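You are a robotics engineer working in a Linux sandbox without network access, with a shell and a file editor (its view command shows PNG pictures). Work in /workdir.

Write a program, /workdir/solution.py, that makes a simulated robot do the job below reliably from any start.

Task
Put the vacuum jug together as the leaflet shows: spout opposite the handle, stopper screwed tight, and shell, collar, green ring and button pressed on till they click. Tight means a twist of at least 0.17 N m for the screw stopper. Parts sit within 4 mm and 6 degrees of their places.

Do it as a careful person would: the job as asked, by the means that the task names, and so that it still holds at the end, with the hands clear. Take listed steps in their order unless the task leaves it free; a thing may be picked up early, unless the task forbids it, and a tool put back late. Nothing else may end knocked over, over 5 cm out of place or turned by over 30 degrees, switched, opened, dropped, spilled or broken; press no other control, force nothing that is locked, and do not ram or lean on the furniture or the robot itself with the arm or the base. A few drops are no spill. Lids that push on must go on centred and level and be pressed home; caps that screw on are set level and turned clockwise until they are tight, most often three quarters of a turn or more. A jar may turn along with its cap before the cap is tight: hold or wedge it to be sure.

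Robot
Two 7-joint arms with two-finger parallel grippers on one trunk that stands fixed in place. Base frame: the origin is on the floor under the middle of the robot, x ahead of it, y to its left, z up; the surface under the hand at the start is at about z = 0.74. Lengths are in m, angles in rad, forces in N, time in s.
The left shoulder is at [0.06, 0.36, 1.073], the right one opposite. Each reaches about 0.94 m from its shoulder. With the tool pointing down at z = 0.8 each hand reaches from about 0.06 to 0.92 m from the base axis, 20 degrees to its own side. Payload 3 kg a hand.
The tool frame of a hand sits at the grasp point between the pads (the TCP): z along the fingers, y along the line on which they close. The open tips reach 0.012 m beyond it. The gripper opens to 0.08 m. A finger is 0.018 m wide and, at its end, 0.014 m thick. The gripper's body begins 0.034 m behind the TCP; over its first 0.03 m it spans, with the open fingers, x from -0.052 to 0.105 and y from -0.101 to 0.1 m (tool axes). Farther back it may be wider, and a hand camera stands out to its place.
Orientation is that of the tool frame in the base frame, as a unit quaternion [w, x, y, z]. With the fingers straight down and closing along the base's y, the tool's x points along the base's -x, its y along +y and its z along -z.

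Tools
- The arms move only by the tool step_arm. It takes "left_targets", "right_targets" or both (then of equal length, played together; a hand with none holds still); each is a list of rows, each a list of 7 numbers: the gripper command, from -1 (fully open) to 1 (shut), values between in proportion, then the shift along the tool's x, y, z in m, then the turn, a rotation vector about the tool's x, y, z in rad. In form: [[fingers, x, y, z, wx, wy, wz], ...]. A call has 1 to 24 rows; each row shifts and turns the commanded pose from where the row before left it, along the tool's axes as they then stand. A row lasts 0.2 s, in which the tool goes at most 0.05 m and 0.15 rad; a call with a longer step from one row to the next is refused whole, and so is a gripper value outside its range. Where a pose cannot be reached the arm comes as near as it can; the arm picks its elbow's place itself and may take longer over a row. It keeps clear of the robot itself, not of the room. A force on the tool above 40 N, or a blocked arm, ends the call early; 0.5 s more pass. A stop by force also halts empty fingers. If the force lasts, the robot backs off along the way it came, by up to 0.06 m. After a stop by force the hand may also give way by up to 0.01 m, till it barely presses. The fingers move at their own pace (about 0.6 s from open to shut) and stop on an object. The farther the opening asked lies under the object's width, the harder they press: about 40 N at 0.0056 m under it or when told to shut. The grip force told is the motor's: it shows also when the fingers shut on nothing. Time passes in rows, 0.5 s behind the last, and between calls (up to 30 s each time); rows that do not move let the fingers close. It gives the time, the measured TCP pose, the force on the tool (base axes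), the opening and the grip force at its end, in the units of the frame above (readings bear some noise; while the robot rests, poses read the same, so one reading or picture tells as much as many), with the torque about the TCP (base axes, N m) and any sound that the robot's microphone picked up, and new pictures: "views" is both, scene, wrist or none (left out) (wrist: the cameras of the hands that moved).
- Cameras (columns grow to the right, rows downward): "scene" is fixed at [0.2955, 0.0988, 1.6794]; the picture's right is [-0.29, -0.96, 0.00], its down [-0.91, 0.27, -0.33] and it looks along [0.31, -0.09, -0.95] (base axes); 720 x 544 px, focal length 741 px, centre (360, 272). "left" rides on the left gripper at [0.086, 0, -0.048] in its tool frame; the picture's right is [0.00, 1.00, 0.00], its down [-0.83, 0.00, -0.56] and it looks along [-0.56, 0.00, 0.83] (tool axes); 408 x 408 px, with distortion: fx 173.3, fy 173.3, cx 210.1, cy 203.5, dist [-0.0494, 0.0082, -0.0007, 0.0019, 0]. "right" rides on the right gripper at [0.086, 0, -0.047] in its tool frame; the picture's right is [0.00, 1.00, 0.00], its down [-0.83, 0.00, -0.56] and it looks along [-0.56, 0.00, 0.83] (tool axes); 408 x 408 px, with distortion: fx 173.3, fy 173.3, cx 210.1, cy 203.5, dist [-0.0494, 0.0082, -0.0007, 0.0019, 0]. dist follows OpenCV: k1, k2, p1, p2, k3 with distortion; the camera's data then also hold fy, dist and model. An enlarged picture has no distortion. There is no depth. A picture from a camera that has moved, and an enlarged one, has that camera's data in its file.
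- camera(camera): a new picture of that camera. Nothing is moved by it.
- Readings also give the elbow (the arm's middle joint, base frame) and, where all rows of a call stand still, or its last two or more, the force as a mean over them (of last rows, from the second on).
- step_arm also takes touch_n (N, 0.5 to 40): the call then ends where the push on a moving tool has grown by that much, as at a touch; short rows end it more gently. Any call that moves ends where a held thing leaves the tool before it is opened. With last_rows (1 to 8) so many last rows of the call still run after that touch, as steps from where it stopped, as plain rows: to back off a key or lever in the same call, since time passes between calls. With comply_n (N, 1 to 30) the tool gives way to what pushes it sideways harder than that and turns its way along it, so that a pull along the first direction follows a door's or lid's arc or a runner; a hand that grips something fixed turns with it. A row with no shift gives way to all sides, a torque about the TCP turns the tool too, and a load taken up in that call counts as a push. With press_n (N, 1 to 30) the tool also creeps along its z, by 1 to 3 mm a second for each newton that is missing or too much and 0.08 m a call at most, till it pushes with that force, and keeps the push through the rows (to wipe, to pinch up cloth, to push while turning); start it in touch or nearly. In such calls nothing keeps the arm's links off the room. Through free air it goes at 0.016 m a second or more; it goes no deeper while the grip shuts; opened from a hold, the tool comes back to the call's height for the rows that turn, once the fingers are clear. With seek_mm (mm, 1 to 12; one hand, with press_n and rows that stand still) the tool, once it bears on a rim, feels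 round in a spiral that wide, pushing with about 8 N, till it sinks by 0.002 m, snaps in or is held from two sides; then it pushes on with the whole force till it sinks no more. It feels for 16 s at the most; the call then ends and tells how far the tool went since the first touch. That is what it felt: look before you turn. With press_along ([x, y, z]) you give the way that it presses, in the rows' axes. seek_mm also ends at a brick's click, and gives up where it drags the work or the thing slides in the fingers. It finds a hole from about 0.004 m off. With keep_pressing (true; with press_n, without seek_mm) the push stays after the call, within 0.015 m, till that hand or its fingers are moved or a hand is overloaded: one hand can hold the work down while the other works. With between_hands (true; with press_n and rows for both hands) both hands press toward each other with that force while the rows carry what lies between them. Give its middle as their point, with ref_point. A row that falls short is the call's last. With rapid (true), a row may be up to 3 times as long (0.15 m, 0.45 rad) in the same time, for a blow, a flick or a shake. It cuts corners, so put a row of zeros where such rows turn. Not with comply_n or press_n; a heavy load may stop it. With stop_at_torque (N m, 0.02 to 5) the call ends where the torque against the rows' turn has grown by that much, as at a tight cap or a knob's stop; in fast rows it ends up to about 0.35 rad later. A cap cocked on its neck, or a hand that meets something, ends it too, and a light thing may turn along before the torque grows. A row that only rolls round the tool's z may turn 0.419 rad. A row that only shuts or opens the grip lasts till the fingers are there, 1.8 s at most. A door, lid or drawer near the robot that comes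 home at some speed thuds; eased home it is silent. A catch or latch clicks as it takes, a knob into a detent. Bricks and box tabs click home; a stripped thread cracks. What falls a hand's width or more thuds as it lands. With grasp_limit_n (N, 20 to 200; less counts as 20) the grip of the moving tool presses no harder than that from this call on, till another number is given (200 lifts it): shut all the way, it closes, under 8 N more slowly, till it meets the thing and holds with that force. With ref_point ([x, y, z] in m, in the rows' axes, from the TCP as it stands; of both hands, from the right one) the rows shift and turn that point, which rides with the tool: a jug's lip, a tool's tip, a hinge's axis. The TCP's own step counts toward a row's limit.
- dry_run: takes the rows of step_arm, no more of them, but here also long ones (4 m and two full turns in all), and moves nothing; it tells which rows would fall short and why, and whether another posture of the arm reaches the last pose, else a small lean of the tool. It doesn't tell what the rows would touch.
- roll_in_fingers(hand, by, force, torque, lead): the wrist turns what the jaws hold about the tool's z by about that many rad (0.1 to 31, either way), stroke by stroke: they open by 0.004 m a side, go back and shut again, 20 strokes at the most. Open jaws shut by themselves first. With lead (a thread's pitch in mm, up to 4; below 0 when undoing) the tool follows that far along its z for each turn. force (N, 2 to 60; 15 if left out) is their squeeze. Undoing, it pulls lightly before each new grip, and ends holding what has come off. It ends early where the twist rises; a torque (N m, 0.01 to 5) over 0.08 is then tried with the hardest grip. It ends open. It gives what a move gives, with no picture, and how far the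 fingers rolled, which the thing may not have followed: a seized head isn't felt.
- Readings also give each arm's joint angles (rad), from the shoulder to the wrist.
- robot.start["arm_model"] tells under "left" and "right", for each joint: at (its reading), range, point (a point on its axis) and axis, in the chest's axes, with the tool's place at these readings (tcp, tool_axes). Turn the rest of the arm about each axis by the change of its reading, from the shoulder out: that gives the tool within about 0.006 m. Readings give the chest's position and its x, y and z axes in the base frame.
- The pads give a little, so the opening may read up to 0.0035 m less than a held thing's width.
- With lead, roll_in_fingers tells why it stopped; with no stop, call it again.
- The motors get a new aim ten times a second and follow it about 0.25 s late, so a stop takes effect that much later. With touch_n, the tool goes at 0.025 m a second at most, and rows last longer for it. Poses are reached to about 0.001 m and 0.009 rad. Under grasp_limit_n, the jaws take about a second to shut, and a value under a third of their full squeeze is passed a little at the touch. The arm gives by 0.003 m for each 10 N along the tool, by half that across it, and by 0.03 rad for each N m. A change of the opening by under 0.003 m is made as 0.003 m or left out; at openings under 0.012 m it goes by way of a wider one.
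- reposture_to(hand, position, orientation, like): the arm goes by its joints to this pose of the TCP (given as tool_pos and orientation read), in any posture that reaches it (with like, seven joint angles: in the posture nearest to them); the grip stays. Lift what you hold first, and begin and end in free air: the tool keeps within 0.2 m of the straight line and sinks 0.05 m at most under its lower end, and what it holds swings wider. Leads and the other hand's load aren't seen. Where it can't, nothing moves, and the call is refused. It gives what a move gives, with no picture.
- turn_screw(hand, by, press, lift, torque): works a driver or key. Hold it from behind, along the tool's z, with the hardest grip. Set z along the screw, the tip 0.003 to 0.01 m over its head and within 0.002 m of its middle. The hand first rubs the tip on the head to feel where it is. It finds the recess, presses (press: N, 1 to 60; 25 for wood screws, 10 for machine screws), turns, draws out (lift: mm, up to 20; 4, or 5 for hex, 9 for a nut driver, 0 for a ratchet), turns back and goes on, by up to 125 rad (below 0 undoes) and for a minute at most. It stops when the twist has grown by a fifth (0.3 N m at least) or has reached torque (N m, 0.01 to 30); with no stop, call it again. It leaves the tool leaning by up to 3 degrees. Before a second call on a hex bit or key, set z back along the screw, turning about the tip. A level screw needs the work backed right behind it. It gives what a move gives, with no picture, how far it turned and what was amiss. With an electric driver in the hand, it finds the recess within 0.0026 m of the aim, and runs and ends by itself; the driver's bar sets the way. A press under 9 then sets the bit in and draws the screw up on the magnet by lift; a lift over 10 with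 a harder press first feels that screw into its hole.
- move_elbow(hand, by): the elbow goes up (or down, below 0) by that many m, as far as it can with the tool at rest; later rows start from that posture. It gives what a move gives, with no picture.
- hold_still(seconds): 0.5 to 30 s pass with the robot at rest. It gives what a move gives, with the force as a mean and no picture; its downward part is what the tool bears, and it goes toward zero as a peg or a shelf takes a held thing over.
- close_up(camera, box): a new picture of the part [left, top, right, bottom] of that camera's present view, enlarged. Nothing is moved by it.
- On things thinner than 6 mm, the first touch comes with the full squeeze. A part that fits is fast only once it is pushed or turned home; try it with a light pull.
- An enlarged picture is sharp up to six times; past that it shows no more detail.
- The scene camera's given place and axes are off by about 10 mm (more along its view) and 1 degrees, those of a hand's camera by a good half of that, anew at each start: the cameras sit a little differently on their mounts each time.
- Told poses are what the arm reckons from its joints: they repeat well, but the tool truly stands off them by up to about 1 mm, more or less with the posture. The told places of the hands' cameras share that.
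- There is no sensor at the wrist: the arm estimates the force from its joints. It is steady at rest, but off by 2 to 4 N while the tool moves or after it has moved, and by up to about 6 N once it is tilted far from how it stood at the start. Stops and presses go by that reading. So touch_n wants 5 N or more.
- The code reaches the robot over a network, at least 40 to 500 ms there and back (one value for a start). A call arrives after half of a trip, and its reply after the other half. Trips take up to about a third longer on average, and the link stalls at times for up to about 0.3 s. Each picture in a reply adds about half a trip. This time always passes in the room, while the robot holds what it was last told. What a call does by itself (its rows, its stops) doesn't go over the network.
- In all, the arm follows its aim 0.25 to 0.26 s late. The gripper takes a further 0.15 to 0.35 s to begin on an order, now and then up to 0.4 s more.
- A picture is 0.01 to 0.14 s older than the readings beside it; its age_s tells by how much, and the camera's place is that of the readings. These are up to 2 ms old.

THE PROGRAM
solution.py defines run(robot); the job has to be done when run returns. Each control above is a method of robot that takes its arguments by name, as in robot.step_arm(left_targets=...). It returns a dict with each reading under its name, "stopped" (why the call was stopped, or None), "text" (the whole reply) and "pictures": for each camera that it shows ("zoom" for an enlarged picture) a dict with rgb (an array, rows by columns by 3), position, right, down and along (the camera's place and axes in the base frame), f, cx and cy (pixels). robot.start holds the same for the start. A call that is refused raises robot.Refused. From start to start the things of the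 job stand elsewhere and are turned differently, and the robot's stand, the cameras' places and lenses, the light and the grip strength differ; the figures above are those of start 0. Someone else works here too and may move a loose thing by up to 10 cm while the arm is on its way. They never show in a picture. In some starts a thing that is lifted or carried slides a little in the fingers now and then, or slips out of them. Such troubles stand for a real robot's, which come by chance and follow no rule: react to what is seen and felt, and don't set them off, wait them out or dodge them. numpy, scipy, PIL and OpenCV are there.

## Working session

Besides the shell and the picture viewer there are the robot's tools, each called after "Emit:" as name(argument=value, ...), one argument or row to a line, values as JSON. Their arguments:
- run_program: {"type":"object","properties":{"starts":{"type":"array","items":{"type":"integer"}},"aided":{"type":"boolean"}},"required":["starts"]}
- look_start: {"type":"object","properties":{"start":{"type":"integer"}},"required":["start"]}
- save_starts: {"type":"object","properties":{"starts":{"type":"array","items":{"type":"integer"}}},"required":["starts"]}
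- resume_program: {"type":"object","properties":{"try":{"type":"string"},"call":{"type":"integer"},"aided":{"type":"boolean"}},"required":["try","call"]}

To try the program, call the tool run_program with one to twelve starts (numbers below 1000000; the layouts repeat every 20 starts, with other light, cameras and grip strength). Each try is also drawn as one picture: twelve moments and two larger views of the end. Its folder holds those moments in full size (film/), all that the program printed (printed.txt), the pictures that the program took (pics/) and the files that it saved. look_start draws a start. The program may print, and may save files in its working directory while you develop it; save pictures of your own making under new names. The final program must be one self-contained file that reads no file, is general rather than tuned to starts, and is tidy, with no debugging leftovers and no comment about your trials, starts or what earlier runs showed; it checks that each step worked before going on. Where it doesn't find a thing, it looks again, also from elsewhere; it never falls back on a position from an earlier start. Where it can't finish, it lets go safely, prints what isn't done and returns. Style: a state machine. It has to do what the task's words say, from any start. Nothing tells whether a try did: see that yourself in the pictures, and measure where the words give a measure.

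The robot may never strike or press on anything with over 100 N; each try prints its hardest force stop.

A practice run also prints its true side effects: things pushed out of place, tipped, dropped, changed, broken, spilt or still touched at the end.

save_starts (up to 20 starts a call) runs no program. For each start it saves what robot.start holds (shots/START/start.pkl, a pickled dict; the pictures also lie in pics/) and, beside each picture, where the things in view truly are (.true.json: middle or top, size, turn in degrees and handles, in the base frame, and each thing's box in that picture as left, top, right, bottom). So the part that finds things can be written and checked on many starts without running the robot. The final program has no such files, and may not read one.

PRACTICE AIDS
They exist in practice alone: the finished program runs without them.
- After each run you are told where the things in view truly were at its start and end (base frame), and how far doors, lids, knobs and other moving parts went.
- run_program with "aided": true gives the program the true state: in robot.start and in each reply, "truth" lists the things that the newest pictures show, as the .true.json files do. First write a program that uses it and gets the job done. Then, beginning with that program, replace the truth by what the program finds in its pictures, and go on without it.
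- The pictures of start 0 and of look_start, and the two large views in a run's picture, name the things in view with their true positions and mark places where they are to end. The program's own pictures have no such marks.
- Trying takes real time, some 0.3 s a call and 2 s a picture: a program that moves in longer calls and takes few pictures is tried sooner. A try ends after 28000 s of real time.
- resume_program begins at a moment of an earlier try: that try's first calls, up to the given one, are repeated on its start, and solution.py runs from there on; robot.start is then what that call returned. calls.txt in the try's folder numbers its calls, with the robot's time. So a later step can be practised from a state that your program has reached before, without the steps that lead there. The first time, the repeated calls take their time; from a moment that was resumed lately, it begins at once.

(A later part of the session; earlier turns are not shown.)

Emit:
run_program(
  starts=[422,423,424,425,426,427],
)

```text
start 422: the program ran to its end; ended at 813 s after 538 calls; force stops 0; side effects: none; picture: runs/101_start422/film.png
truly, at the start (base frame, m): jug foot middle [0.514, 0.07, 0.757], turned -94.0 degrees; liner cushion middle [0.59, 0.192, 0.748], turned -89.0 degrees; mirrored flask liner middle [0.639, 0.284, 0.822], turned 173.0 degrees; neck seal middle [0.649, 0.009, 0.747], turned 31.0 degrees; tea leaf basket middle [0.63, -0.142, 0.781], turned -138.0 degrees; steel jug shell middle [0.335, 0.266, 0.781], turned -28.0 degrees; spout collar middle [0.516, -0.076, 0.763], turned 125.0 degrees; screw stopper middle [0.378, 0.038, 0.762], turned -166.0 degrees; marker ring middle [0.426, -0.2, 0.745], turned 109.0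 degrees; pouring button middle [0.603, -0.064, 0.751], turned -112.0 degrees; oval serving board middle [0.676, -0.46, 0.832], turned -90.0 degrees; oval serving board middle [0.618, -0.46, 0.832], turned -90.0 degrees; oval serving board middle [0.734, -0.46, 0.832], turned -90.0 degrees; jug leaflet middle [0.826, -0.054, 0.873], turned -96.0 degrees; oval serving board middle [0.792, -0.46, 0.832], turned -90.0 degrees; board holder middle [0.704, -0.46, 0.777], turned -90.0 degrees
truly, at the end (base frame, m): jug foot middle [0.514, 0.07, 0.757], turned -117.0 degrees; liner cushion middle [0.514, 0.07, 0.753], turned 129.0 degrees; mirrored flask liner middle [0.514, 0.069, 0.843], turned 131.0 degrees; neck seal middle [0.514, 0.07, 0.926], turned -73.0 degrees; tea leaf basket middle [0.514, 0.069, 0.924], turned -140.0 degrees; steel jug shell middle [0.532, 0.086, 0.84], turned -137.0 degrees; spout collar middle [0.507, 0.063, 0.934], turned -136.0 degrees; screw stopper middle [0.514, 0.07, 0.96], turned 132.0 degrees; marker ring middle [0.514, 0.07, 0.98], turned 129.0 degrees; pouring button middle [0.514, 0.07, 0.984], turned -72.0 degrees; oval serving board middle [0.618, -0.46, 0.832], turned -90.0 degrees
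The jug is put together.

start 423: the program ran to its end; ended at 792 s after 494 calls; force stops 0; side effects: none; picture: runs/101_start423/film.png
truly, at the start (base frame, m): jug foot middle [0.455, 0.156, 0.757], turned -115.0 degrees; liner cushion middle [0.491, 0.006, 0.748], turned -145.0 degrees; mirrored flask liner middle [0.592, 0.299, 0.822], turned -88.0 degrees; neck seal middle [0.611, -0.066, 0.747], turned -136.0 degrees; tea leaf basket middle [0.434, -0.219, 0.781], turned 3.0 degrees; steel jug shell middle [0.361, 0.377, 0.781], turned -129.0 degrees; spout collar middle [0.271, -0.076, 0.763], turned -78.0 degrees; screw stopper middle [0.374, 0.005, 0.762], turned 119.0 degrees; marker ring middle [0.378, -0.08, 0.745], turned -55.0 degrees; pouring button middle [0.273, 0.114, 0.751], turned 122.0 degrees; jug leaflet middle [0.813, 0.021, 0.873], turned -89.0 degrees; oval serving board middle [0.626, -0.41, 0.832], turned -90.0 degrees; oval serving board middle [0.684, -0.41, 0.832], turned -90.0 degrees; oval serving board middle [0.568, -0.41, 0.832], turned -90.0 degrees; oval serving board middle [0.742, -0.41, 0.832], turned -90.0 degrees; board holder middle [0.654, -0.41, 0.777], turned -90.0 degrees
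truly, at the end (base frame, m): jug foot middle [0.455, 0.157, 0.757], turned -137.0 degrees; liner cushion middle [0.454, 0.157, 0.753], turned -168.0 degrees; mirrored flask liner middle [0.456, 0.158, 0.843], turned -130.0 degrees; neck seal middle [0.456, 0.157, 0.926], turned -142.0 degrees; tea leaf basket middle [0.455, 0.157, 0.924], turned 21.0 degrees; steel jug shell middle [0.468, 0.178, 0.84], turned -122.0 degrees; spout collar middle [0.45, 0.149, 0.934], turned -121.0 degrees; screw stopper middle [0.455, 0.157, 0.96], turned 133.0 degrees; marker ring middle [0.455, 0.157, 0.98], turned -55.0 degrees; pouring button middle [0.455, 0.157, 0.984], turned 102.0 degrees; oval serving board middle [0.568, -0.41, 0.832], turned -90.0 degrees
The jug is put together.

start 424: the program ran to its end; ended at 1007 s after 615 calls; force stops 0; side effects: none; picture: runs/101_start424/film.png
truly, at the start (base frame, m): jug foot middle [0.581, -0.014, 0.757], turned 45.0 degrees; liner cushion middle [0.51, -0.142, 0.748], turned 13.0 degrees; mirrored flask liner middle [0.658, 0.276, 0.822], turned -121.0 degrees; neck seal middle [0.443, 0.005, 0.747], turned 134.0 degrees; tea leaf basket middle [0.382, -0.075, 0.781], turned -144.0 degrees; steel jug shell middle [0.434, 0.242, 0.781], turned 161.0 degrees; spout collar middle [0.451, 0.11, 0.763], turned 100.0 degrees; screw stopper middle [0.386, -0.154, 0.762], turned -144.0 degrees; marker ring middle [0.501, -0.233, 0.745], turned 21.0 degrees; pouring button middle [0.301, -0.121, 0.751], turned -99.0 degrees; oval serving board middle [0.618, -0.46, 0.832], turned -90.0 degrees; oval serving board middle [0.676, -0.46, 0.832], turned -90.0 degrees; oval serving board middle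 [0.734, -0.46, 0.832], turned -90.0 degrees; board holder middle [0.704, -0.46, 0.777], turned -90.0 degrees; oval serving board middle [0.792, -0.46, 0.832], turned -90.0 degrees
truly, at the end (base frame, m): jug foot middle [0.582, -0.014, 0.757], turned 24.0 degrees; neck seal middle [0.584, -0.014, 0.926], turned -10.0 degrees; tea leaf basket middle [0.583, -0.014, 0.924], turned -157.0 degrees; steel jug shell middle [0.593, 0.008, 0.84], turned -117.0 degrees; spout collar middle [0.578, -0.023, 0.934], turned -117.0 degrees; screw stopper middle [0.582, -0.014, 0.96], turned -166.0 degrees; marker ring middle [0.582, -0.014, 0.98], turned 62.0 degrees; pouring button middle [0.582, -0.014, 0.984], turned -99.0 degrees; oval serving board middle [0.618, -0.46, 0.832], turned -90.0 degrees
aim: the seal has left the fingers
pick: the collar has left the fingers
The jug is put together.

start 425: the program ran to its end; ended at 804 s after 478 calls; force stops 0; side effects: none; picture: runs/101_start425/film.png
truly, at the start (base frame, m): jug foot middle [0.491, 0.087, 0.757], turned 1.0 degrees; liner cushion middle [0.622, 0.073, 0.748], turned 16.0 degrees; mirrored flask liner middle [0.518, 0.235, 0.822], turned 73.0 degrees; neck seal middle [0.365, 0.09, 0.747], turned -3.0 degrees; tea leaf basket middle [0.39, -0.106, 0.781], turned -142.0 degrees; steel jug shell middle [0.352, 0.226, 0.781], turned 108.0 degrees; spout collar middle [0.547, -0.042, 0.763], turned -179.0 degrees; screw stopper middle [0.449, -0.221, 0.762], turned 120.0 degrees; marker ring middle [0.301, -0.122, 0.745], turned -171.0 degrees; pouring button middle [0.381, 0.026, 0.751], turned 70.0 degrees; oval serving board middle [0.626, -0.46, 0.832], turned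 -90.0 degrees; oval serving board middle [0.684, -0.46, 0.832], turned -90.0 degrees; oval serving board middle [0.568, -0.46, 0.832], turned -90.0 degrees; oval serving board middle [0.742, -0.46, 0.832], turned -90.0 degrees; board holder middle [0.654, -0.46, 0.777], turned -90.0 degrees; jug leaflet middle [0.82, 0.029, 0.873], turned -75.0 degrees
truly, at the end (base frame, m): jug foot middle [0.492, 0.088, 0.757], turned -22.0 degrees; liner cushion middle [0.492, 0.088, 0.753], turned -87.0 degrees; mirrored flask liner middle [0.492, 0.088, 0.843], turned 30.0 degrees; neck seal middle [0.492, 0.088, 0.926], turned -47.0 degrees; tea leaf basket middle [0.492, 0.088, 0.924], turned -144.0 degrees; steel jug shell middle [0.505, 0.109, 0.84], turned -121.0 degrees; spout collar middle [0.487, 0.08, 0.934], turned -121.0 degrees; screw stopper middle [0.492, 0.088, 0.96], turned 118.0 degrees; marker ring middle [0.492, 0.088, 0.98], turned -171.0 degrees; pouring button middle [0.492, 0.088, 0.984], turned 9.0 degrees; oval serving board middle [0.568, -0.46, 0.832], turned -90.0 degrees; oval serving board middle [0.626, -0.46, 0.832], turned -90.0 degrees
The jug is put together.

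start 426: the program ran to its end; ended at 770 s after 484 calls; force stops 0; side effects: none; picture: runs/101_start426/film.png
truly, at the start (base frame, m): jug foot middle [0.61, 0.05, 0.757], turned -64.0 degrees; liner cushion middle [0.751, -0.043, 0.748], turned -40.0 degrees; mirrored flask liner middle [0.652, 0.24, 0.822], turned 75.0 degrees; neck seal middle [0.429, 0.039, 0.747], turned -102.0 degrees; tea leaf basket middle [0.598, -0.243, 0.781], turned -118.0 degrees; steel jug shell middle [0.486, 0.23, 0.781], turned 161.0 degrees; spout collar middle [0.422, -0.082, 0.763], turned -68.0 degrees; screw stopper middle [0.516, -0.223, 0.762], turned -95.0 degrees; marker ring middle [0.716, -0.126, 0.745], turned 154.0 degrees; pouring button middle [0.626, -0.182, 0.751], turned -119.0 degrees; oval serving board middle [0.718, -0.46, 0.832], turned -90.0 degrees; oval serving board middle [0.776, -0.46, 0.832], turned -90.0 degrees; jug leaflet middle [0.909, -0.035, 0.873], turned -91.0 degrees
truly, at the end (base frame, m): jug foot middle [0.61, 0.052, 0.757], turned -85.0 degrees; liner cushion middle [0.611, 0.052, 0.753], turned -26.0 degrees; mirrored flask liner middle [0.611, 0.051, 0.843], turned 34.0 degrees; neck seal middle [0.611, 0.051, 0.926], turned -105.0 degrees; tea leaf basket middle [0.611, 0.051, 0.924], turned -79.0 degrees; steel jug shell middle [0.616, 0.076, 0.84], turned -104.0 degrees; spout collar middle [0.608, 0.042, 0.934], turned -103.0 degrees; screw stopper middle [0.61, 0.052, 0.96], turned -97.0 degrees; marker ring middle [0.61, 0.052, 0.98], turned 174.0 degrees; pouring button middle [0.61, 0.052, 0.984], turned -77.0 degrees
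The jug is put together.

start 427: the program ran to its end; ended at 811 s after 487 calls; force stops 0; side effects: none; picture: runs/101_start427/film.png
truly, at the start (base frame, m): jug foot middle [0.544, -0.08, 0.757], turned -92.0 degrees; liner cushion middle [0.665, -0.046, 0.748], turned 47.0 degrees; mirrored flask liner middle [0.697, 0.121, 0.822], turned 76.0 degrees; neck seal middle [0.634, -0.286, 0.747], turned 93.0 degrees; tea leaf basket middle [0.728, -0.159, 0.781], turned 58.0 degrees; steel jug shell middle [0.487, 0.096, 0.781], turned -174.0 degrees; spout collar middle [0.415, -0.068, 0.763], turned -164.0 degrees; screw stopper middle [0.427, -0.263, 0.762], turned -179.0 degrees; marker ring middle [0.526, -0.419, 0.745], turned -52.0 degrees; pouring button middle [0.346, -0.233, 0.751], turned 55.0 degrees; oval serving board middle [0.668, -0.61, 0.832], turned -90.0 degrees; oval serving board middle [0.726, -0.61, 0.832], turned -90.0 degrees; oval serving board middle [0.784, -0.61, 0.832], turned -90.0 degrees
truly, at the end (base frame, m): jug foot middle [0.545, -0.08, 0.757], turned -113.0 degrees; liner cushion middle [0.546, -0.08, 0.753], turned 86.0 degrees; mirrored flask liner middle [0.546, -0.081, 0.843], turned 35.0 degrees; neck seal middle [0.546, -0.08, 0.926], turned 93.0 degrees; tea leaf basket middle [0.546, -0.08, 0.924], turned 57.0 degrees; steel jug shell middle [0.567, -0.069, 0.84], turned -151.0 degrees; spout collar middle [0.537, -0.085, 0.934], turned -151.0 degrees; screw stopper middle [0.545, -0.08, 0.96], turned -179.0 degrees; marker ring middle [0.545, -0.08, 0.98], turned -12.0 degrees; pouring button middle [0.545, -0.08, 0.984], turned 75.0 degrees; oval serving board middle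 [0.668, -0.61, 0.832], turned -90.0 degrees
The jug is put together.
```

```bash
cd /workdir && ls runs/100_start416 && cat runs/100_start416/printed.txt && ls runs/100_start416/pics | wc -l && wc -l src/*.py && md5sum solution.py
```

```text
calls.txt
film
film.png
pics
printed.txt
solution.py
aim: the jug is no longer where it was
aim: the jug is no longer where it was
aim: the jug is no longer where it was
seek_jug: the collar has left the fingers
examine: the collar is not where it was thought to be
examine: the collar is not where it was thought to be
The jug is put together.
398
   125 src/a_base.py
   178 src/b_shapes.py
   235 src/c_view.py
   235 src/d_arm.py
   102 src/e_room.py
   213 src/f_find.py
   345 src/g_plan.py
   768 src/h_job.py
  2201 total
dc095ce735f8e1522e9d158cfe717680  solution.py
```

```bash
cd /workdir && cat src/h_job.py
```

```text
# ---------------------------------------------------------------- the job

SURVEY_STATIONS = [(0.36, 0.28, -0.05), (0.59, 0.28, 0.3), (0.59, 0.05, 0.3), (0.36, 0.05, -0.05)]
CALIBRATION_STATIONS = [(1.6, 0.086, 0.21), (1.2, 0.22, 0.21), (0.2, 0.0, 0.21), (0.2, 0.086, 0.42), (0.0, 0.2, 0.36),
                        (0.0, 0.28, 0.21), (-1.2, 0.22, 0.21), (-2.9, 0.086, 0.21), (-2.9, 0.0, 0.33)]
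EXAMINATION_STATIONS = [(0.0, 0.0), (0.6, 0.09), (-0.9, 0.09), (1.5, 0.09), (-1.8, 0.05), (0.3, 0.16)]
MEETING = np.array([0.5, 0.0, 1.15])
SHELL_BORE_Z = 0.151
FAINT, PLAIN, CLEAR, CONVINCING, CERTAIN = 0.22, 0.35, 0.45, 0.55, 0.75
LIGHT_PRESS = 7
TIGHT_TWIST, HARD_TWIST = 0.2, 0.55
SEAL_NIP = 0.035
MOST_TROUBLES, MOST_TIME = 14, 2400


class Job:
    """The state machine. A state is a method that returns the next state.

    survey -> calibrate -> locate -> (examine) -> choose -> approach -> drag or haul -> survey
                                                                     -> pick -> (hand_over) -> carry
    carry -> set_aside -> choose
          -> aim -> (sleeve) -> insert -> press, release or screw and release -> inspect -> choose
    A missing click leads to mend, trouble in any state to recover, and the last state is finish.

    unchecked names a part that has been let go in the jug and not yet been seen there.
    upset names the parts that may have tipped over, each with the places where it was sought in vain.
    """

    def __init__(self, robot):
        self.robot = robot
        self.arms = [Arm(robot, "left"), Arm(robot, "right")]
        self.world = World(self.arms)
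        self.views = []
        self.move = None
        self.unchecked = None
        self.upset = {}
        self.jug_lost = False
        self.troubles = 0
        self.setbacks = 0
        self.latched_before = 0
        self.clicks_given_up = 0
        self.twists = []
        self.doubts = []

    def run(self):
        state = self.survey
        while state:
            try:
                state = state()
            except (Trouble, ValueError, self.robot.Refused) as trouble:
                print(f"{state.__name__}: {trouble}")
                self.troubles += 1
                state = self.recover if state != self.finish else None
        if self.clicks_missing > 0:
            self.doubts.append("a joint was not heard to click, or has come open")
        for name in self.world.to_do:
            print(f"Not done: the {name} is not fitted.")
        for reason in self.doubts:
            print(f"Not sure: {reason}.")
        if not self.world.to_do and not self.doubts:
            print("The jug is put together.")

    @property
    def latched(self):
        """How many joints have clicked and not come open again, by what was heard."""
        return sum(arm.heard["snap"] - arm.heard["pop"] for arm in self.arms)

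    @property
    def clicks_missing(self):
        return len(self.world.pressed_on) - self.latched

    @property
    def doubtful(self):
        """The upset parts that are too small for the survey to tell how they lie."""
        return [name for name in self.upset if name in TIPPED and name not in JUG_BODIES]

    @property
    def spent(self):
        return self.troubles > MOST_TROUBLES or self.arm.time > MOST_TIME

    # ------------------------------------------------------------ moving and measuring

    def travel(self, goal, arm=None):
        """Goes up, across and down to the goal, and comes down only with the elbow where the plans have it."""
        arm, obstacles = arm or self.arm, self.world.obstacles()
        way = route(arm, goal, obstacles)
        if apart(arm.pose.p, goal.p) < 0.11 and np.linalg.norm(goal.R - arm.pose.R) < 0.5:
            return arm.move(*way, goal)
        arm.move(*way)
        if not arm.raise_elbow():
            free_air = Pose(arm.free_air(goal.p), goal.R)
            arm.move(*route(arm, free_air, obstacles), free_air)
            arm.unwind(free_air)
            way = route(arm, goal, obstacles)
            arm.move(*way)
            arm.raise_elbow()
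        if way[-1].p[2] > goal.p[2] + MM:
            arm.move(goal)

    def rehearse(self, tool):
        """Whether the arm can come down to this pose; if not, the pose is barred from later plans."""
        arm = self.arm
        if arm.can_follow([*route(arm, tool.raised(0.1), self.world.obstacles()), tool.raised(0.1), tool]):
            return True
        arm.barred.append(tool)
        if len(arm.barred) > 20:
            raise Trouble(f"the {arm.side} arm does not reach as it was planned")
        return False

    def park(self, arm):
        goal = tool_down([0.45, 0.6 * arm.sign, 1.2], 0.5 * arm.sign)
        if apart(arm.pose.p, goal.p) > 0.03:
            self.arm = arm
            self.travel(goal)

    def other(self, arm):
        return self.arms[arm is self.arms[0]]

    def use(self, arm):
        self.park(self.other(arm))
        self.arm = arm

    def overhead(self, point, tool):
        """Where the camera looks straight down on a point, with the hand turned as the tool is."""
        for back in (0.0, CAMERA_OFFSET / 2, CAMERA_OFFSET):
            found = vantage(self.arm, point, facing(tool), self.world.obstacles(), back, 0.1)
            if found:
                return found
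        return tool.raised(0.1)

    def measure(self, shape, guess, tools, reach, freedom):
        """Looks at a shape from each of the tool poses. Gives its pose, or None if it is not there."""
        self.views = []
        for tool in tools:
            self.travel(tool)
            self.views.append(self.arm.hide_part(self.arm.look_at(shape, guess, max(reach))))
            pose = home_in(self.views, shape, guess, reach)
            pose, _ = fit(self.views, shape, pose, freedom, Pose(pose.place(shape.middle)))
            for view in self.views:
                starts = pose, home_in([view], shape, pose, [2 * MM, 2 * MM, 0])
                if all(fit([view], shape, start, doubt(0.3 * MM, 0.3 * MM))[1] < PLAIN for start in starts):
                    return None
        return pose

    def measure_jug(self, name, tool, lifts):
        """Measures by one of its parts where the jug stands: from overhead, then from so far over the tool pose."""
        pose = self.world.parts[name]
        tools = [self.overhead(top(name, pose), tool), *map(tool.raised, lifts)]
        seen = self.measure(FITTED[name], pose, tools, [0.006, 0.006, 0.002], doubt(MM, MM))
        if seen is None:
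            self.jug_lost = True
            raise Trouble("the jug is no longer where it was")
        self.world.place_jug(seen.p)
        return seen

    def measure_yaw(self, name, pose):
        """Looks at the handle or the spout and gives the pose turned to match.

        From close by the handle may lie hidden behind the jug's top, so in any doubt it looks from high above too.
        """
        arm, shape, yaw = self.arm, POINTERS[name], facing(self.arm.pose)
        found = [turned_to_fit([arm.look_at(shape, pose, 0.015)], shape, pose, 0.3)]
        for (back, height), swing in itertools.product([(0.025, 0.22), (0.045, 0.15)], (0.0, 0.8, -0.8, 1.8, -1.8)):
            if found[-1][1] >= (CLEAR if len(found) > 1 else CERTAIN) or len(found) > 4:
                break
            tool = vantage(arm, top(name, pose), yaw + swing, self.world.obstacles(), back, height)
            if tool:
                self.travel(tool)
                turned, _ = turned_to_fit([arm.look_at(CLOSE[name], pose, 0.07)], shape, pose, np.pi)
                found.append(turned_to_fit([arm.look_at(shape, turned, 0.015)], shape, turned, 0.1))
        turned, quality = max(found, key=lambda match: match[1])
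        if quality < PLAIN:
            raise Trouble(f"it is not to be seen how the {name} is turned")
        return turned

    def measure_hold(self):
        """Looks how the part sits in the fingers, since it may have slid. Tells whether that could be seen.

        The seal is out of shape while it is nipped across its middle; only the grip's force tells of it then.
        """
        arm = self.arm
        if arm.part == "seal" and arm.width > SEAL_NIP:
            return True
        if slanted(arm.hold) and SHAPES[arm.part].height > 0.05:
            return self.measure_swing()
        shape = CLOSE[arm.part]
        view = arm.look_at(SHAPES["collar"] if arm.part == "collar" else shape, arm.part_pose, 4 * MM)
        sideways = arm.part != "cushion"
        tilt = sideways and shape.height < 0.1
        pose = home_in([view], shape, arm.part_pose, [0, 2 * MM * sideways, 5 * MM], arm.pose.R)
        pose, quality = fit([view], shape, pose, [0, MM * sideways, MM, 0.01 * tilt, 0.02 * tilt, 0],
                            Pose(pose.place(shape.middle), arm.pose.R))
        if quality < CLEAR and tilt:
            other = self.swung(view, shape, 0.0)
            pose, quality = other if other[1] >= min(CERTAIN, max(quality, FAINT) + 0.35) else (pose, quality)
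        if quality < FAINT and sideways:
            return False
        if arm.part == "collar":
            turned, quality = turned_to_fit([view], SHAPES["collar"], pose, 0.1)
            pose = turned if quality >= CONVINCING else pose
        arm.hold = arm.pose.inverse() @ pose
        return arm.part != "shell" or self.measure_skirt() or quality >= CLEAR

    def measure_skirt(self):
        """Finds from its lower end how the upright shell hangs, if the steel stands out from what lies behind."""
        arm = self.arm
        view = arm.look_at(SKIRT, arm.part_pose, 8 * MM)
        pose, self.views = arm.part_pose, [view]
        neck = Pose(top("shell", pose))
        skirt, _ = fit([view], SKIRT, home_in([view], SKIRT, pose, [8 * MM, 8 * MM, 0]), doubt(MM, 0))
        pose = neck @ Pose(R=turn_between(pose.axis, neck.p - skirt.p)) @ neck.inverse() @ pose
        pose, quality = fit([view], SKIRT, pose, doubt(0, 0, 0.005), neck)
        if quality >= CLEAR:
            arm.hold = arm.pose.inverse() @ pose
        return quality >= CLEAR

    def measure_swing(self):
        """Finds how far a tall part, held at a slant, has swung toward plumb between the pads."""
        arm, shape = self.arm, SHAPES[self.arm.part]
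        axis, up = arm.hold.axis, arm.pose.R[2]
        plumb = wrap(np.arctan2(up[0], up[2]) - np.arctan2(axis[0], axis[2]))
        pose, quality = self.swung(arm.look_at(shape, arm.part_pose, 0.3 * shape.height), shape, plumb)
        if quality >= PLAIN:
            arm.hold = arm.pose.inverse() @ pose
        return quality >= PLAIN

    def swung(self, view, shape, likely):
        """Fits the held part to the view, supposing that it has slid and swung between the pads."""
        arm, hinge = self.arm, Pose([0, 0, PAD])
        poses = [arm.pose @ hinge @ Pose(R=turn([0, swing, 0])) @ hinge.inverse() @ arm.hold
                 for swing in np.arange(min(likely, 0) - 0.15, max(likely, 0) + 0.16, 0.03)]
        pose, _ = best_match([view], shape, poses, grid(MM, [4 * MM, 2 * MM, 9 * MM]) @ arm.pose.R.T, MM, 8)
        return fit([view], shape, pose, [2 * MM, MM, 2 * MM, 0.03, 0.03, 0.02], arm.pose)

    def check_hold(self):
        if not self.measure_hold():
            raise Trouble(f"the {self.arm.part} does not sit right in the fingers")

    def line_up(self, goal):
        """Brings the held part to the goal, coming at it anew until the arm lands true."""
        arm = self.arm
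        pilot = SHELL_BORE_Z * UP * (arm.part == "shell")
        for attempt in range(8):
            tool = goal @ arm.hold.inverse()
            aside = Pose(tool.p + 3 * MM * unit(np.cross(tool.p - arm.shoulder, UP)) + 4 * MM * UP, tool.R)
            arm.move(aside, tool.raised(4 * MM), tool, step=0.02)
            self.check_hold()
            pose, slack = arm.part_pose, 1 + 0.2 * attempt
            lean = np.linalg.norm(pose.axis - goal.axis) * SHAPES[arm.part].height
            if apart(pose.place(pilot), goal.place(pilot)) < 0.3 * MM * slack and lean < MM * slack:
                return

    def push_home(self, most):
        """Pushes down by small steps until it clicks or the force has grown by most; then eases off."""
        arm, idle = self.arm, self.arm.push
        for _ in range(14):
            if self.latched > self.latched_before or arm.push - idle > most:
                break
            arm.play([arm.row(1.3 * MM * arm.press_way)])
        arm.play([arm.row(-arm.GIVE * max(arm.push - idle - 3, 0) * arm.press_way)])

    def push_with_fingertips(self, name):
        """Comes down on a part that clicks, pushes it home and goes up again."""
        arm, self.latched_before = self.arm, self.latched
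        arm.grip(STEPS[name].pusher)
        arm.descend(0.06, 1.5 * MM)
        self.push_home(33)
        arm.move(arm.pose.raised(0.04), step=0.02)

    def take(self, arm, name, pose, width, side=0.0):
        """Closes the fingers on a part, whose middle then lies so far to the side."""
        before, nip = arm.spread, SEAL_NIP * (name == "seal" and width > SEAL_NIP)
        arm.grip(nip, grasp_limit_n=STEPS[name].squeeze)
        if not (arm.gripping and -0.008 < arm.opening - (nip or width) < 0.002):
            arm.grip(before)
            raise Trouble(f"the fingers have missed the {name}")
        arm.part, arm.width, arm.hold = name, width, arm.pose.inverse() @ pose
        arm.hold.p[1] += side - arm.hold.place(CLOSE[name].middle)[1]

    def let_go(self):
        """Opens the fingers and draws them back. If they jam against something, they try a little higher."""
        arm = self.arm
        arm.part, opening = None, min(arm.width + (0.007 if arm.pose.tilt > 3 else 0.018), arm.WIDEST)
        for _ in range(3):
            arm.grip(opening)
            if arm.opening > opening - 2.5 * MM:
                break
            arm.grip(0)
            arm.move(arm.pose.raised(4 * MM))
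        arm.move(arm.pose @ Pose([0, 0, -0.045]), step=0.02)

    # ------------------------------------------------------------ states: finding things

    def survey(self):
        """Takes pictures of the whole table, from other angles each time."""
        yaw = (0.0, 0.4, -0.4)[self.troubles % 3]
        self.views = []
        for arm in sorted(self.arms, key=lambda arm: arm is not self.arm):
            self.use(arm)
            arm.set_fingers(arm.WIDEST)
            for x, y, pitch in SURVEY_STATIONS:
                self.travel(tool_down([x, y * arm.sign - 0.01, 1.1], yaw, pitch))
                self.views.append(arm.look_around())
        return self.locate if all(arm.camera.calibrated for arm in self.arms) else self.calibrate

    def calibrate(self):
        """Looks at the foot from many sides to learn how each camera sits on its hand."""
        self.world.fixtures = find_leaflet(self.views).place(LEAFLET.cloud)
        foot, shape = find_part(self.views, "foot", self.world.fixtures, step=8 * MM), SHAPES["foot"]
        if foot is None:
< truncated lines 313-478 >
...: self.drag, HAUL: self.haul}.get(kind, self.pick)

    def drag(self):
        """Pins the part with the fingertips and slides it. It may lag behind, so it is looked for anew."""
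        arm, move = self.arm, self.move
        goal = (move.target @ move.hold.inverse()).at_height(arm.pose.p[2])
        rows = [arm.row()] * 5 + arm.rows(arm.sweep(arm.pose, goal), 0.008)
        arm.play(rows, press_n=LIGHT_PRESS, press_along=(-UP @ arm.pose.R).tolist())
        self.world.parts[move.name] = move.target
        arm.move(arm.pose.raised(0.07), step=0.02)
        return self.survey

    def haul(self):
        """Carries the whole jug a little way, just over the table."""
        _, name, arm, _, target, _ = self.move
        self.take(arm, name, self.world.parts[name], STEPS[name].width)
        arm.part, lifted = None, arm.pose.raised(0.01)
        arm.move(lifted, (target @ arm.hold.inverse()).at_height(lifted.p[2]), step=0.008)
        arm.descend(0.015, 1.5 * MM)
        self.world.place_jug(target.p)
        self.let_go()
        return self.survey

    def pick(self):
        kind, name, arm, hold = self.move[:4]
        pose = self.world.parts[name]
        self.take(arm, name, pose, grasp_width(kind, name), hold.place(CLOSE[name].middle)[1])
        del self.world.parts[name]
        self.upset.pop(name, None)
        arm.move(arm.pose.raised(0.03 + 0.8 * SHAPES[name].height * (pose.stance == LYING)), step=0.012)
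        self.check_hold()
        return self.carry

    def hand_over(self):
        """Turns a part over: the hands meet face to face in free air, and the other one takes it by its top."""
        giver, name = self.arm, self.arm.part
        taker = self.other(giver)
        waiting = {arm: tool_down(MEETING + [0, 0.2 * arm.sign, 0.05], np.pi / 4) for arm in self.arms}
        across = {arm: Pose(MEETING, turn([-arm.sign * np.pi / 2, 0, 0]) @ waiting[arm].R) for arm in self.arms}
        taker.set_fingers(2 * SHAPES[name].radius + 0.018)
        for arm in (giver, taker):
            self.travel(waiting[arm], arm)
        self.check_hold()
        grasp, back = STEPS[name].grasp * UP, Pose([0, 0, -0.07])
        offer = Pose(MEETING, across[giver].R @ turn_between(giver.hold.axis, UP)) @ Pose(-giver.hold.place(grasp))
        try:
            giver.move(offer)
            reach = Pose(giver.part_pose.place(grasp), across[taker].R)
            taker.move(reach @ back)
            taker.move(reach, step=0.015)
            self.take(taker, name, giver.part_pose, 2 * SHAPES[name].radius)
            self.arm, giver.part = taker, None
        finally:
            empty = self.other(self.arm)
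            empty.grip(2 * SHAPES[name].radius + 0.018)
            empty.move(empty.pose @ back, step=0.02)
            empty.move(waiting[empty])
            self.arm.move(waiting[self.arm])
        self.use(taker)
        self.check_hold()
        return self.carry

    def carry(self):
        """Decides, by how the part really sits in the hand, where and how it is to be set down."""
        arm, world, name = self.arm, self.world, self.arm.part
        if arm.hold.axis[2] > 0.5:
            return self.hand_over
        for kind, targets, least_gap in world.destinations(self.move, arm):
            move = world.placing(kind, name, arm, arm.hold, targets, ROOMY)
            if move.gap > least_gap:
                if not self.rehearse(move.target @ arm.hold.inverse()):
                    return self.carry
                self.move = move
                return self.aim if kind == FIT else self.set_aside
        raise Trouble(f"there is no place for the {name}")

    def set_aside(self):
        arm, name, target = self.arm, self.move.name, self.move.target
        for _ in range(3):
            self.travel(target.raised(0.03) @ arm.hold.inverse())
            if self.measure_hold() and np.linalg.norm(arm.part_pose.axis - target.axis) < 0.03:
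                break
        arm.move(target.raised(0.012) @ arm.hold.inverse(), step=0.01)
        arm.descend(gap_under(name, arm.part_pose) + 8 * MM, 1.5 * MM)
        pose = arm.part_pose
        if gap_under(name, pose) > 8 * MM:
            self.world.fixtures = np.vstack([self.world.fixtures, pose.p])
            raise Trouble(f"something is in the way under the {name}")
        pose = self.world.parts[name] = on_table(name, pose if self.move.kind == SHIFT else upright(pose.p, pose.yaw))
        self.let_go()
        if slanted(arm.hold) or not self.measure(CLOSE[name], pose, [arm.pose], [0.005, 0.005, 0], doubt(MM, 0)):
            self.upset[name] = []
        return self.choose

    # ------------------------------------------------------------ states: fitting a part

    def aim(self):
        """Measures, with the hand that holds the part, where the jug stands."""
        arm, name, target = self.arm, self.move.name, self.move.target
        step = STEPS[name]
        seen = self.measure_jug(step.onto, target @ arm.hold.inverse(), [step.entry + 0.02] * (name != "shell"))
        if name == "basket":
            views, seal = self.views[:1], seen.raised(STEPS["seal"].seat - STEPS["collar"].seat)
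            bore, quality = fit(views, SEAL_BORE, home_in(views, SEAL_BORE, seal, [2 * MM, 2 * MM, 0]), doubt(MM, 0))
            seen = Pose(0.7 * bore.p + 0.3 * seen.p) if quality >= CLEAR else seen
        self.move = self.move._replace(target=Pose(seen.at_height(target.p[2]).p, target.R))
        return self.sleeve if name == "shell" else self.insert

    def sleeve(self):
        """Lowers the shell over the liner, and aims its neck at the liner's and its skirt at the foot."""
        arm, target, foot = self.arm, self.move.target, self.world.parts["foot"]
        self.travel(target.raised(0.182) @ arm.hold.inverse())
        self.check_hold()
        arm.move(target.raised(0.175) @ arm.hold.inverse())
        if arm.descend(0.13, 0.005) > 3 * MM:
            raise Trouble("the shell does not go over the liner")
        self.check_hold()
        self.views[0].hide(arm.part_pose.place(SHAPES["shell"].hull))
        shape = SHAPES["foot"]
        seen, quality = fit(self.views, shape, home_in(self.views, shape, foot, [3 * MM, 3 * MM, 0]), doubt(MM, 0))
        if quality >= PLAIN:
            base = seen.at_height(target.p[2]).p
            leaning = turn_between(UP, target.place(SHELL_BORE_Z * UP) - base)
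            self.move = self.move._replace(target=Pose(base, leaning @ target.R))
        return self.insert

    def insert(self):
        arm, name, target = self.arm, self.move.name, self.move.target
        step = STEPS[name]
        self.latched_before, self.twists = self.latched, []
        self.line_up(target.raised(step.entry + 3 * MM))
        lowest = target.p[2] + step.grasp + step.rest - 2 * MM
        for feel in (False, True):
            if feel:
                arm.play([arm.row()] * 2, press_n=8, seek_mm=3)
                arm.move(arm.pose.at_height(max(arm.pose.p[2], lowest)))
            arm.descend(arm.pose.p[2] - lowest, 1.5 * MM)
            if arm.part_pose.p[2] - target.p[2] < step.rest + 3 * MM:
                arm.part, self.unchecked, self.setbacks = None, name, 0
                return self.screw if name == "stopper" else self.release if step.pusher is None else self.press
        raise Trouble(f"the {name} does not go in")

    def press(self):
        """Presses the part on till it clicks: in the grip, and if that slips, with the fingertips."""
        self.push_home(28)
        self.let_go()
        if self.latched <= self.latched_before:
            self.push_with_fingertips(self.move.name)
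        return self.inspect

    def mend(self):
        """Presses on the top of the jug, and so on every joint, since one has not clicked or has come open."""
        world, missing = self.world, self.clicks_missing
        topmost, pressed = world.fitted[-1], world.pressed_on[-1]
        point = top(topmost, world.parts[topmost]) + 0.03 * UP
        arm = min(self.arms, key=lambda arm: apart(arm.shoulder, point))
        tools = [tool_down(point, world.spout_yaw() + flip + by) for flip in (0, np.pi) for by in (0, 0.5, -0.5)]
        tool, _ = roomiest(arm, tools, STEPS[pressed].pusher, world.obstacles(*world.fitted), None, ROOMY)
        if tool:
            self.use(arm)
            seen = self.measure_jug(topmost, tool, [0.02])
            arm.move(Pose(seen.at_height(point[2]).p, tool.R), step=0.01)
            self.push_with_fingertips(pressed)
        if self.clicks_missing >= missing:
            self.clicks_given_up = self.clicks_missing
        return self.choose

    def screw(self):
        """Turns the stopper clockwise till the twist rises.

        The hand presses the jug to the table, so that it turns along only at well over the twist asked for.
        """
        arm, twists = self.arm, self.twists
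        grasp = self.world.seats("stopper")[0].raised(0.037)
        first, last = len(twists), len(twists) + (13 if twists else 45)
        for regrip in range(7):
            if regrip or arm.roll_left(1) < 1 or not arm.gripping:
                self.grip_anew(grasp)
            pressing = dict(press_n=LIGHT_PRESS, press_along=arm.press_way.tolist(), keep_pressing=True)
            arm.play([arm.row()] * 5, **pressing)
            done = False
            while not done and arm.gripping and arm.roll_left(1) > 0.3 and arm.pose.p[2] > grasp.p[2] - 5.5 * MM:
                pressing["press_along"] = arm.press_way.tolist()
                arm.play([arm.row(spin=[0, 0, 0.12])] * 3, **pressing)
                twists.append(arm.twist)
                tight = len(twists) >= first + 3 and self.twist_rise(3) > TIGHT_TWIST
                done = tight or self.twist_rise(1) > HARD_TWIST or len(twists) >= last
            arm.play([arm.row(-arm.GIVE * LIGHT_PRESS * arm.press_way)])
            if done:
                break
        return self.release

    def twist_rise(self, strokes):
        """By how much the twist of the last strokes lies over that of the free turns."""
        return np.mean(self.twists[-strokes:]) - np.median(self.twists[:-3]) if len(self.twists) > 8 else 0.0

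    def grip_anew(self, grasp):
        """Opens the fingers, winds the wrist back and takes the stopper again."""
        arm = self.arm
        arm.grip(0.066)
        start = tool_down(grasp.p, facing(arm.pose))
        if apart(arm.pose.p, grasp.p) > 0.005:
            self.travel(start.raised(0.04))
        back = max(arm.roll_left(-1), 0)
        arm.move(*(start.turned(-by) for by in np.linspace(0, back, 20)))
        arm.settle(start.turned(-back))
        arm.grip(0, grasp_limit_n=200)
        if abs(arm.opening - STEPS["stopper"].width) > 2.5 * MM:
            raise Trouble("the fingers have missed the stopper")

    def release(self):
        self.let_go()
        return self.inspect

    def inspect(self):
        """Checks from two sides that the part sits level and at its height."""
        world, (_, name, arm, hold, target, _) = self.world, self.move
        self.use(arm)
        seat = world.parts[name] = upright(world.seats(name)[0].p, target.yaw)
        tool = seat.turned(0.4 * self.setbacks) @ hold.inverse()
        tool = tool_down(tool.p, facing(arm.pose if name == "stopper" and not self.setbacks else tool))
        tools = [tool.raised(0.045), self.overhead(top(name, seat), tool)]
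        seen = self.measure(FITTED[name], seat.raised(3 * MM), tools, [0.004, 0.004, 0.007], doubt(MM, MM, 0.03))
        if seen is None:
            self.jug_lost, self.setbacks = True, self.setbacks + 1
            self.unchecked = name if self.setbacks < 2 else None
            raise Trouble(f"the {name} is not to be seen in the jug")
        unpressed = self.upset.pop(name, None) is not None and STEPS[name].pusher is not None
        home = seen.p[2] - seat.p[2] < 2.5 * MM and seen.tilt < 0.07 and not unpressed
        if not home and name != "stopper":
            world.parts[name], self.unchecked = upright(seen.p, seat.yaw), None
            self.troubles += 1
            return self.choose
        if name in ("shell", "seal", "collar", "stopper"):
            before = world.parts["shell"]
            shell = world.parts["shell"] = self.measure_yaw("shell", Pose(seen.at_height(before.p[2]).p, before.R))
            world.place_jug(seen.p, shell.yaw)
            if name == "collar" and abs(wrap(self.measure_yaw(name, upright(seen.p, seat.yaw)).yaw - shell.yaw)) > 0.1:
                self.doubts.append("the spout does not seem to be opposite the handle")
            turned_along = abs(wrap(shell.yaw - before.yaw)) > 0.25
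            if name == "stopper" and not (home and (turned_along or self.twist_rise(1) > HARD_TWIST)):
                self.troubles += 1
                return self.finish if self.spent or len(self.twists) > 80 else self.screw
        world.fitted.append(name)
        world.place_jug(world.parts["foot"].p)
        self.unchecked = None
        return self.choose

    # ------------------------------------------------------------ states: trouble and the end

    def recover(self):
        """Gets the hand clear and takes the job up again. A part that keeps giving trouble is set down first."""
        arm = self.arm
        if self.troubles > MOST_TROUBLES + 3:
            return self.finish
        arm.play([arm.row()] * 3)
        if not arm.part:
            foot = self.world.parts.get("foot")
            in_foot = foot and np.linalg.norm(arm.pose.p - foot.p) < 0.05
            arm.grip(min(arm.opening + 0.008, WIDEST_IN_FOOT if in_foot else arm.WIDEST))
        for each in self.arms:
            if each.caught:
                each.work_free()
        if arm.pose.p[2] < 1.0 + 0.1 * (arm.part == "shell"):
            arm.move(arm.pose.raised(0.2 if arm.part == "shell" else 0.1), step=0.02)
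        if arm.part:
            self.setbacks += 1
            if self.move.kind == FIT and (self.setbacks > 2 or self.spent):
                self.move = self.move._replace(kind=ASIDE, target=None)
            return self.seek_jug if self.jug_lost and not self.spent else self.carry
        if self.spent:
            return self.finish
        if self.move and self.move.name in self.world.to_do and not self.unchecked:
            name = self.move.name
            self.upset.setdefault(name, [])
            if name not in self.world.parts and self.move.kind == FIT and apart(arm.pose.p, self.move.target.p) < 0.03:
                self.unchecked, self.setbacks = name, 1
        return self.inspect if self.unchecked and not self.jug_lost else self.survey

    def finish(self):
        """Takes both hands clear. What is still held is lowered till it rests."""
        arm = self.arm
        if arm.part:
            arm.descend(gap_under(arm.part, arm.part_pose) + 3 * MM, 3 * MM)
            self.let_go()
        for arm in sorted(self.arms, key=lambda arm: arm is not self.arm):
            self.park(arm)


def run(robot):
    Job(robot).run()
```

```bash
cd /workdir && sed -n 308,482p src/h_job.py
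```

```text
    def calibrate(self):
        """Looks at the foot from many sides to learn how each camera sits on its hand."""
        self.world.fixtures = find_leaflet(self.views).place(LEAFLET.cloud)
        foot, shape = find_part(self.views, "foot", self.world.fixtures, step=8 * MM), SHAPES["foot"]
        if foot is None:
            raise Trouble("the foot is not to be seen")
        for arm in sorted(self.arms, key=lambda arm: arm is not self.arm):
            if arm.camera.calibrated:
                continue
            self.use(arm)
            views, mounts = [], []
            for roll, back, height in CALIBRATION_STATIONS:
                yaw = bearing(foot.p - arm.shoulder) + arm.sign * roll
                tool = vantage(arm, foot.place(shape.height * UP), yaw, self.world.fixtures, back, height)
                if tool:
                    self.travel(tool)
                    views.append(arm.look_at(shape, foot, 0.02))
                    mounts.append(arm.pose.inverse() @ views[-1].told)
            foot, agreeing = calibrate(arm.camera, views, foot) if views else (foot, 0)
            if agreeing < max(3, 0.7 * len(views)):
                arm.camera.fix = Pose()
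                raise Trouble("the views of the foot do not agree")
            arm.camera.mount = Pose(np.mean([mount.p for mount in mounts], 0),
                                    Rotation.from_matrix([mount.R for mount in mounts]).mean().as_matrix())
            arm.camera.calibrated = True
        self.world.place_jug(foot.p)
        return self.locate

    def find_jug(self, taken):
        """Looks in the views for the jug round its last place."""
        world = self.world
        outermost = [name for name in JUG_BODIES if name in world.fitted][-1]
        for name in [self.unchecked] * (self.unchecked in JUG_BODIES) + [outermost]:
            area = world.parts["foot"].p[:2] + [[-0.15], [0.15]]
            pose = find_part(self.views, name, taken, area, base=seat_height(name))
            if pose:
                if self.jug_lost or apart(pose.p, world.parts["foot"].p) > 0.012:
                    world.place_jug(pose.p, pose.yaw)
                self.jug_lost = False
                return
        if self.jug_lost:
            raise Trouble("the jug is not to be seen")

    def find_loose(self, name, taken):
        """Looks in the views for a loose part: where the parts usually stand, then all over the table.

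        A small part that has gone missing may have fallen on the jug, and is to be examined there first.
        """
        world, pose = self.world, None
        if not self.upset.get(name):
            pose = find_part(self.views, name, taken, may_lie=name == "shell" or name in self.upset)
        if pose is None and world.table:
            in_vain = self.upset.setdefault(name, [])
            if name == world.to_do[0] and name in self.doubtful:
                seat = world.seats(name)[0]
                if all(apart(spot, seat.p) > ON_JUG for spot in in_vain[-2:]):
                    return seat
            pose = find_part(self.views, name, np.vstack([taken, *in_vain]), world.table.outline, may_lie=True)
        if pose is None:
            self.upset[name] = []
            raise Trouble(f"the {name} is not to be seen")
        return pose

    def locate(self):
        """Finds the leaflet, the loose parts and the free table in the survey's pictures."""
        world, views = self.world, self.views
        leaflet = find_leaflet(views)
        known = [leaflet.place(LEAFLET.cloud)]
        self.find_jug(known[0])
        for view in views:
            view.hide(leaflet.place(LEAFLET.hull))
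        parts = {}
        self.upset = {**{name: [] for name, pose in world.parts.items() if pose.stance != STANDING}, **self.upset}
        for name in world.fitted + [name for name in SEARCH_ORDER if name in world.to_do and name != self.unchecked]:
            taken = np.vstack([*known, world.fixtures])
            pose = parts[name] = world.parts[name] if name in world.fitted else self.find_loose(name, taken)
            known.append(pose.place(SHAPES[name].cloud))
            for view in views:
                view.hide(pose.place(SHAPES[name].hull))
        if world.table is None:
            world.table = TableMap(views, parts.values(), np.vstack(known))
        world.parts, world.fixtures = parts, np.vstack([known[0], world.table.foreign])
        return self.choose

    def examine(self):
        """Looks from close by how a small part that may have tipped over has come to rest."""
        world, name = self.world, self.doubtful[0]
        shape, pose, views = SHAPES[name], world.parts[name], []
        on_jug = apart(pose.p, world.parts["foot"].p) < ON_JUG
        spot = upright(pose.place(shape.middle)).at_height(TABLE_Z)
        if on_jug:
            spot = world.seats(name)[0].raised(max(0.015, 0.4 * shape.height))
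        for arm in sorted(self.arms, key=lambda arm: apart(arm.shoulder, spot.p)):
            for swing, back in EXAMINATION_STATIONS:
                yaw = bearing(spot.p - arm.shoulder) + arm.sign * swing + 0.3 * (self.troubles % 2)
                height = 0.15 + 0.6 * shape.height * on_jug
                tool = len(views) < 3 and vantage(arm, spot.p, yaw, world.obstacles(), back, height)
                if tool:
                    self.use(arm)
                    self.travel(tool)
                    views.append(arm.look_at(shape, spot, 0.03))
        pose, quality = (find_perch if on_jug else find_stance)(views, name, spot.p) if views else (None, 0.0)
        if quality < (CONVINCING if on_jug else CLEAR):
            self.upset[name].append(spot.p)
            raise Trouble(f"the {name} is not where it was thought to be")
        world.parts[name] = turned_to_fit(views, shape, pose, np.pi)[0] if shape.rods else pose
        del self.upset[name]
        return self.choose

    def seek_jug(self):
        """With a part in the hand, looks from high up for where the jug has gone."""
        arm, world = self.arm, self.world
        jug = world.parts["foot"].p
        jug_height = max(top(name, world.parts[name])[2] for name in world.fitted) - TABLE_Z
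        height = max(jug_height + SHAPES[arm.part].height + 0.16, 0.3)
        self.views = []
        for swing, back in ((0.9, 0.0), (0.3, 0.2), (0.0, -0.08), (-0.9, 0.1), (-1.8, 0.0)):
            yaw = bearing(jug - arm.shoulder) + arm.sign * swing + 0.3 * (self.troubles % 2)
            tool = vantage(arm, jug, yaw, world.obstacles(), back, height)
            if tool:
                self.travel(arm.pose.at_height(max(arm.pose.p[2], tool.p[2])))
                self.travel(tool)
                self.views.append(arm.hide_part(arm.look_around()))
        self.find_jug(world.obstacles(*world.fitted))
        return self.carry

    # ------------------------------------------------------------ states: moving a part

    def choose(self):
        if self.unchecked:
            return self.inspect
        if self.clicks_missing > self.clicks_given_up and not self.spent:
            return self.mend
        if not self.world.to_do or self.spent:
            return self.finish
        if self.doubtful:
            return self.examine
        self.move, self.setbacks = self.world.next_move(), 0
        return self.approach

    def approach(self):
        """Looks at the part from close by, and brings the open fingers over it."""
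        world, (kind, name, arm, hold) = self.world, self.move[:4]
        self.use(arm)
        pose = world.parts[name]
        tool = pose @ hold.inverse()
        if not self.rehearse(tool):
            return self.choose
        arm.set_fingers(pins(name, pose)[1] if kind == DRAG else approach_opening(kind, name, pose))
        if kind == HAUL:
            self.measure_jug(world.fitted[-1], tool, [0.045])
            seen = world.parts[name]
        elif pose.stance == LYING:
            seen = self.measure(SHAPES[name], pose, [tool.raised(0.14), tool.raised(0.07)],
                                [0.008, 0.008, 0], doubt(2 * MM, 0, 0, 0.03))
        else:
            seen = self.measure(CLOSE[name], pose, [self.overhead(summit(name, pose), tool), tool.raised(0.045)],
                                [0.008, 0.008, 0.002], doubt(MM, MM))
        if seen is None:
            raise Trouble(f"the {name} is no longer where it was")
        if name == "collar" and pose.stance == STANDING:
            seen = self.measure_yaw(name, seen)
        world.parts[name] = seen
        tool = seen.at_height(pose.p[2]) @ hold.inverse()
        if arm.pose.p[2] > tool.p[2] + 0.08:
            self.travel(tool.raised(0.045))
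        arm.move(tool.raised(0.035), step=0.02)
        if arm.descend(arm.pose.p[2] - tool.p[2], 0.005) > (8 * MM if kind == DRAG else 3 * MM):
            arm.barred.append(tool)
            raise Trouble(f"something is in the way over the {name}")
        return {DRAG: self.drag, HAUL: self.haul}.get(kind, self.pick)

    def drag(self):
        """Pins the part with the fingertips and slides it. It may lag behind, so it is looked for anew."""
        arm, move = self.arm, self.move
```

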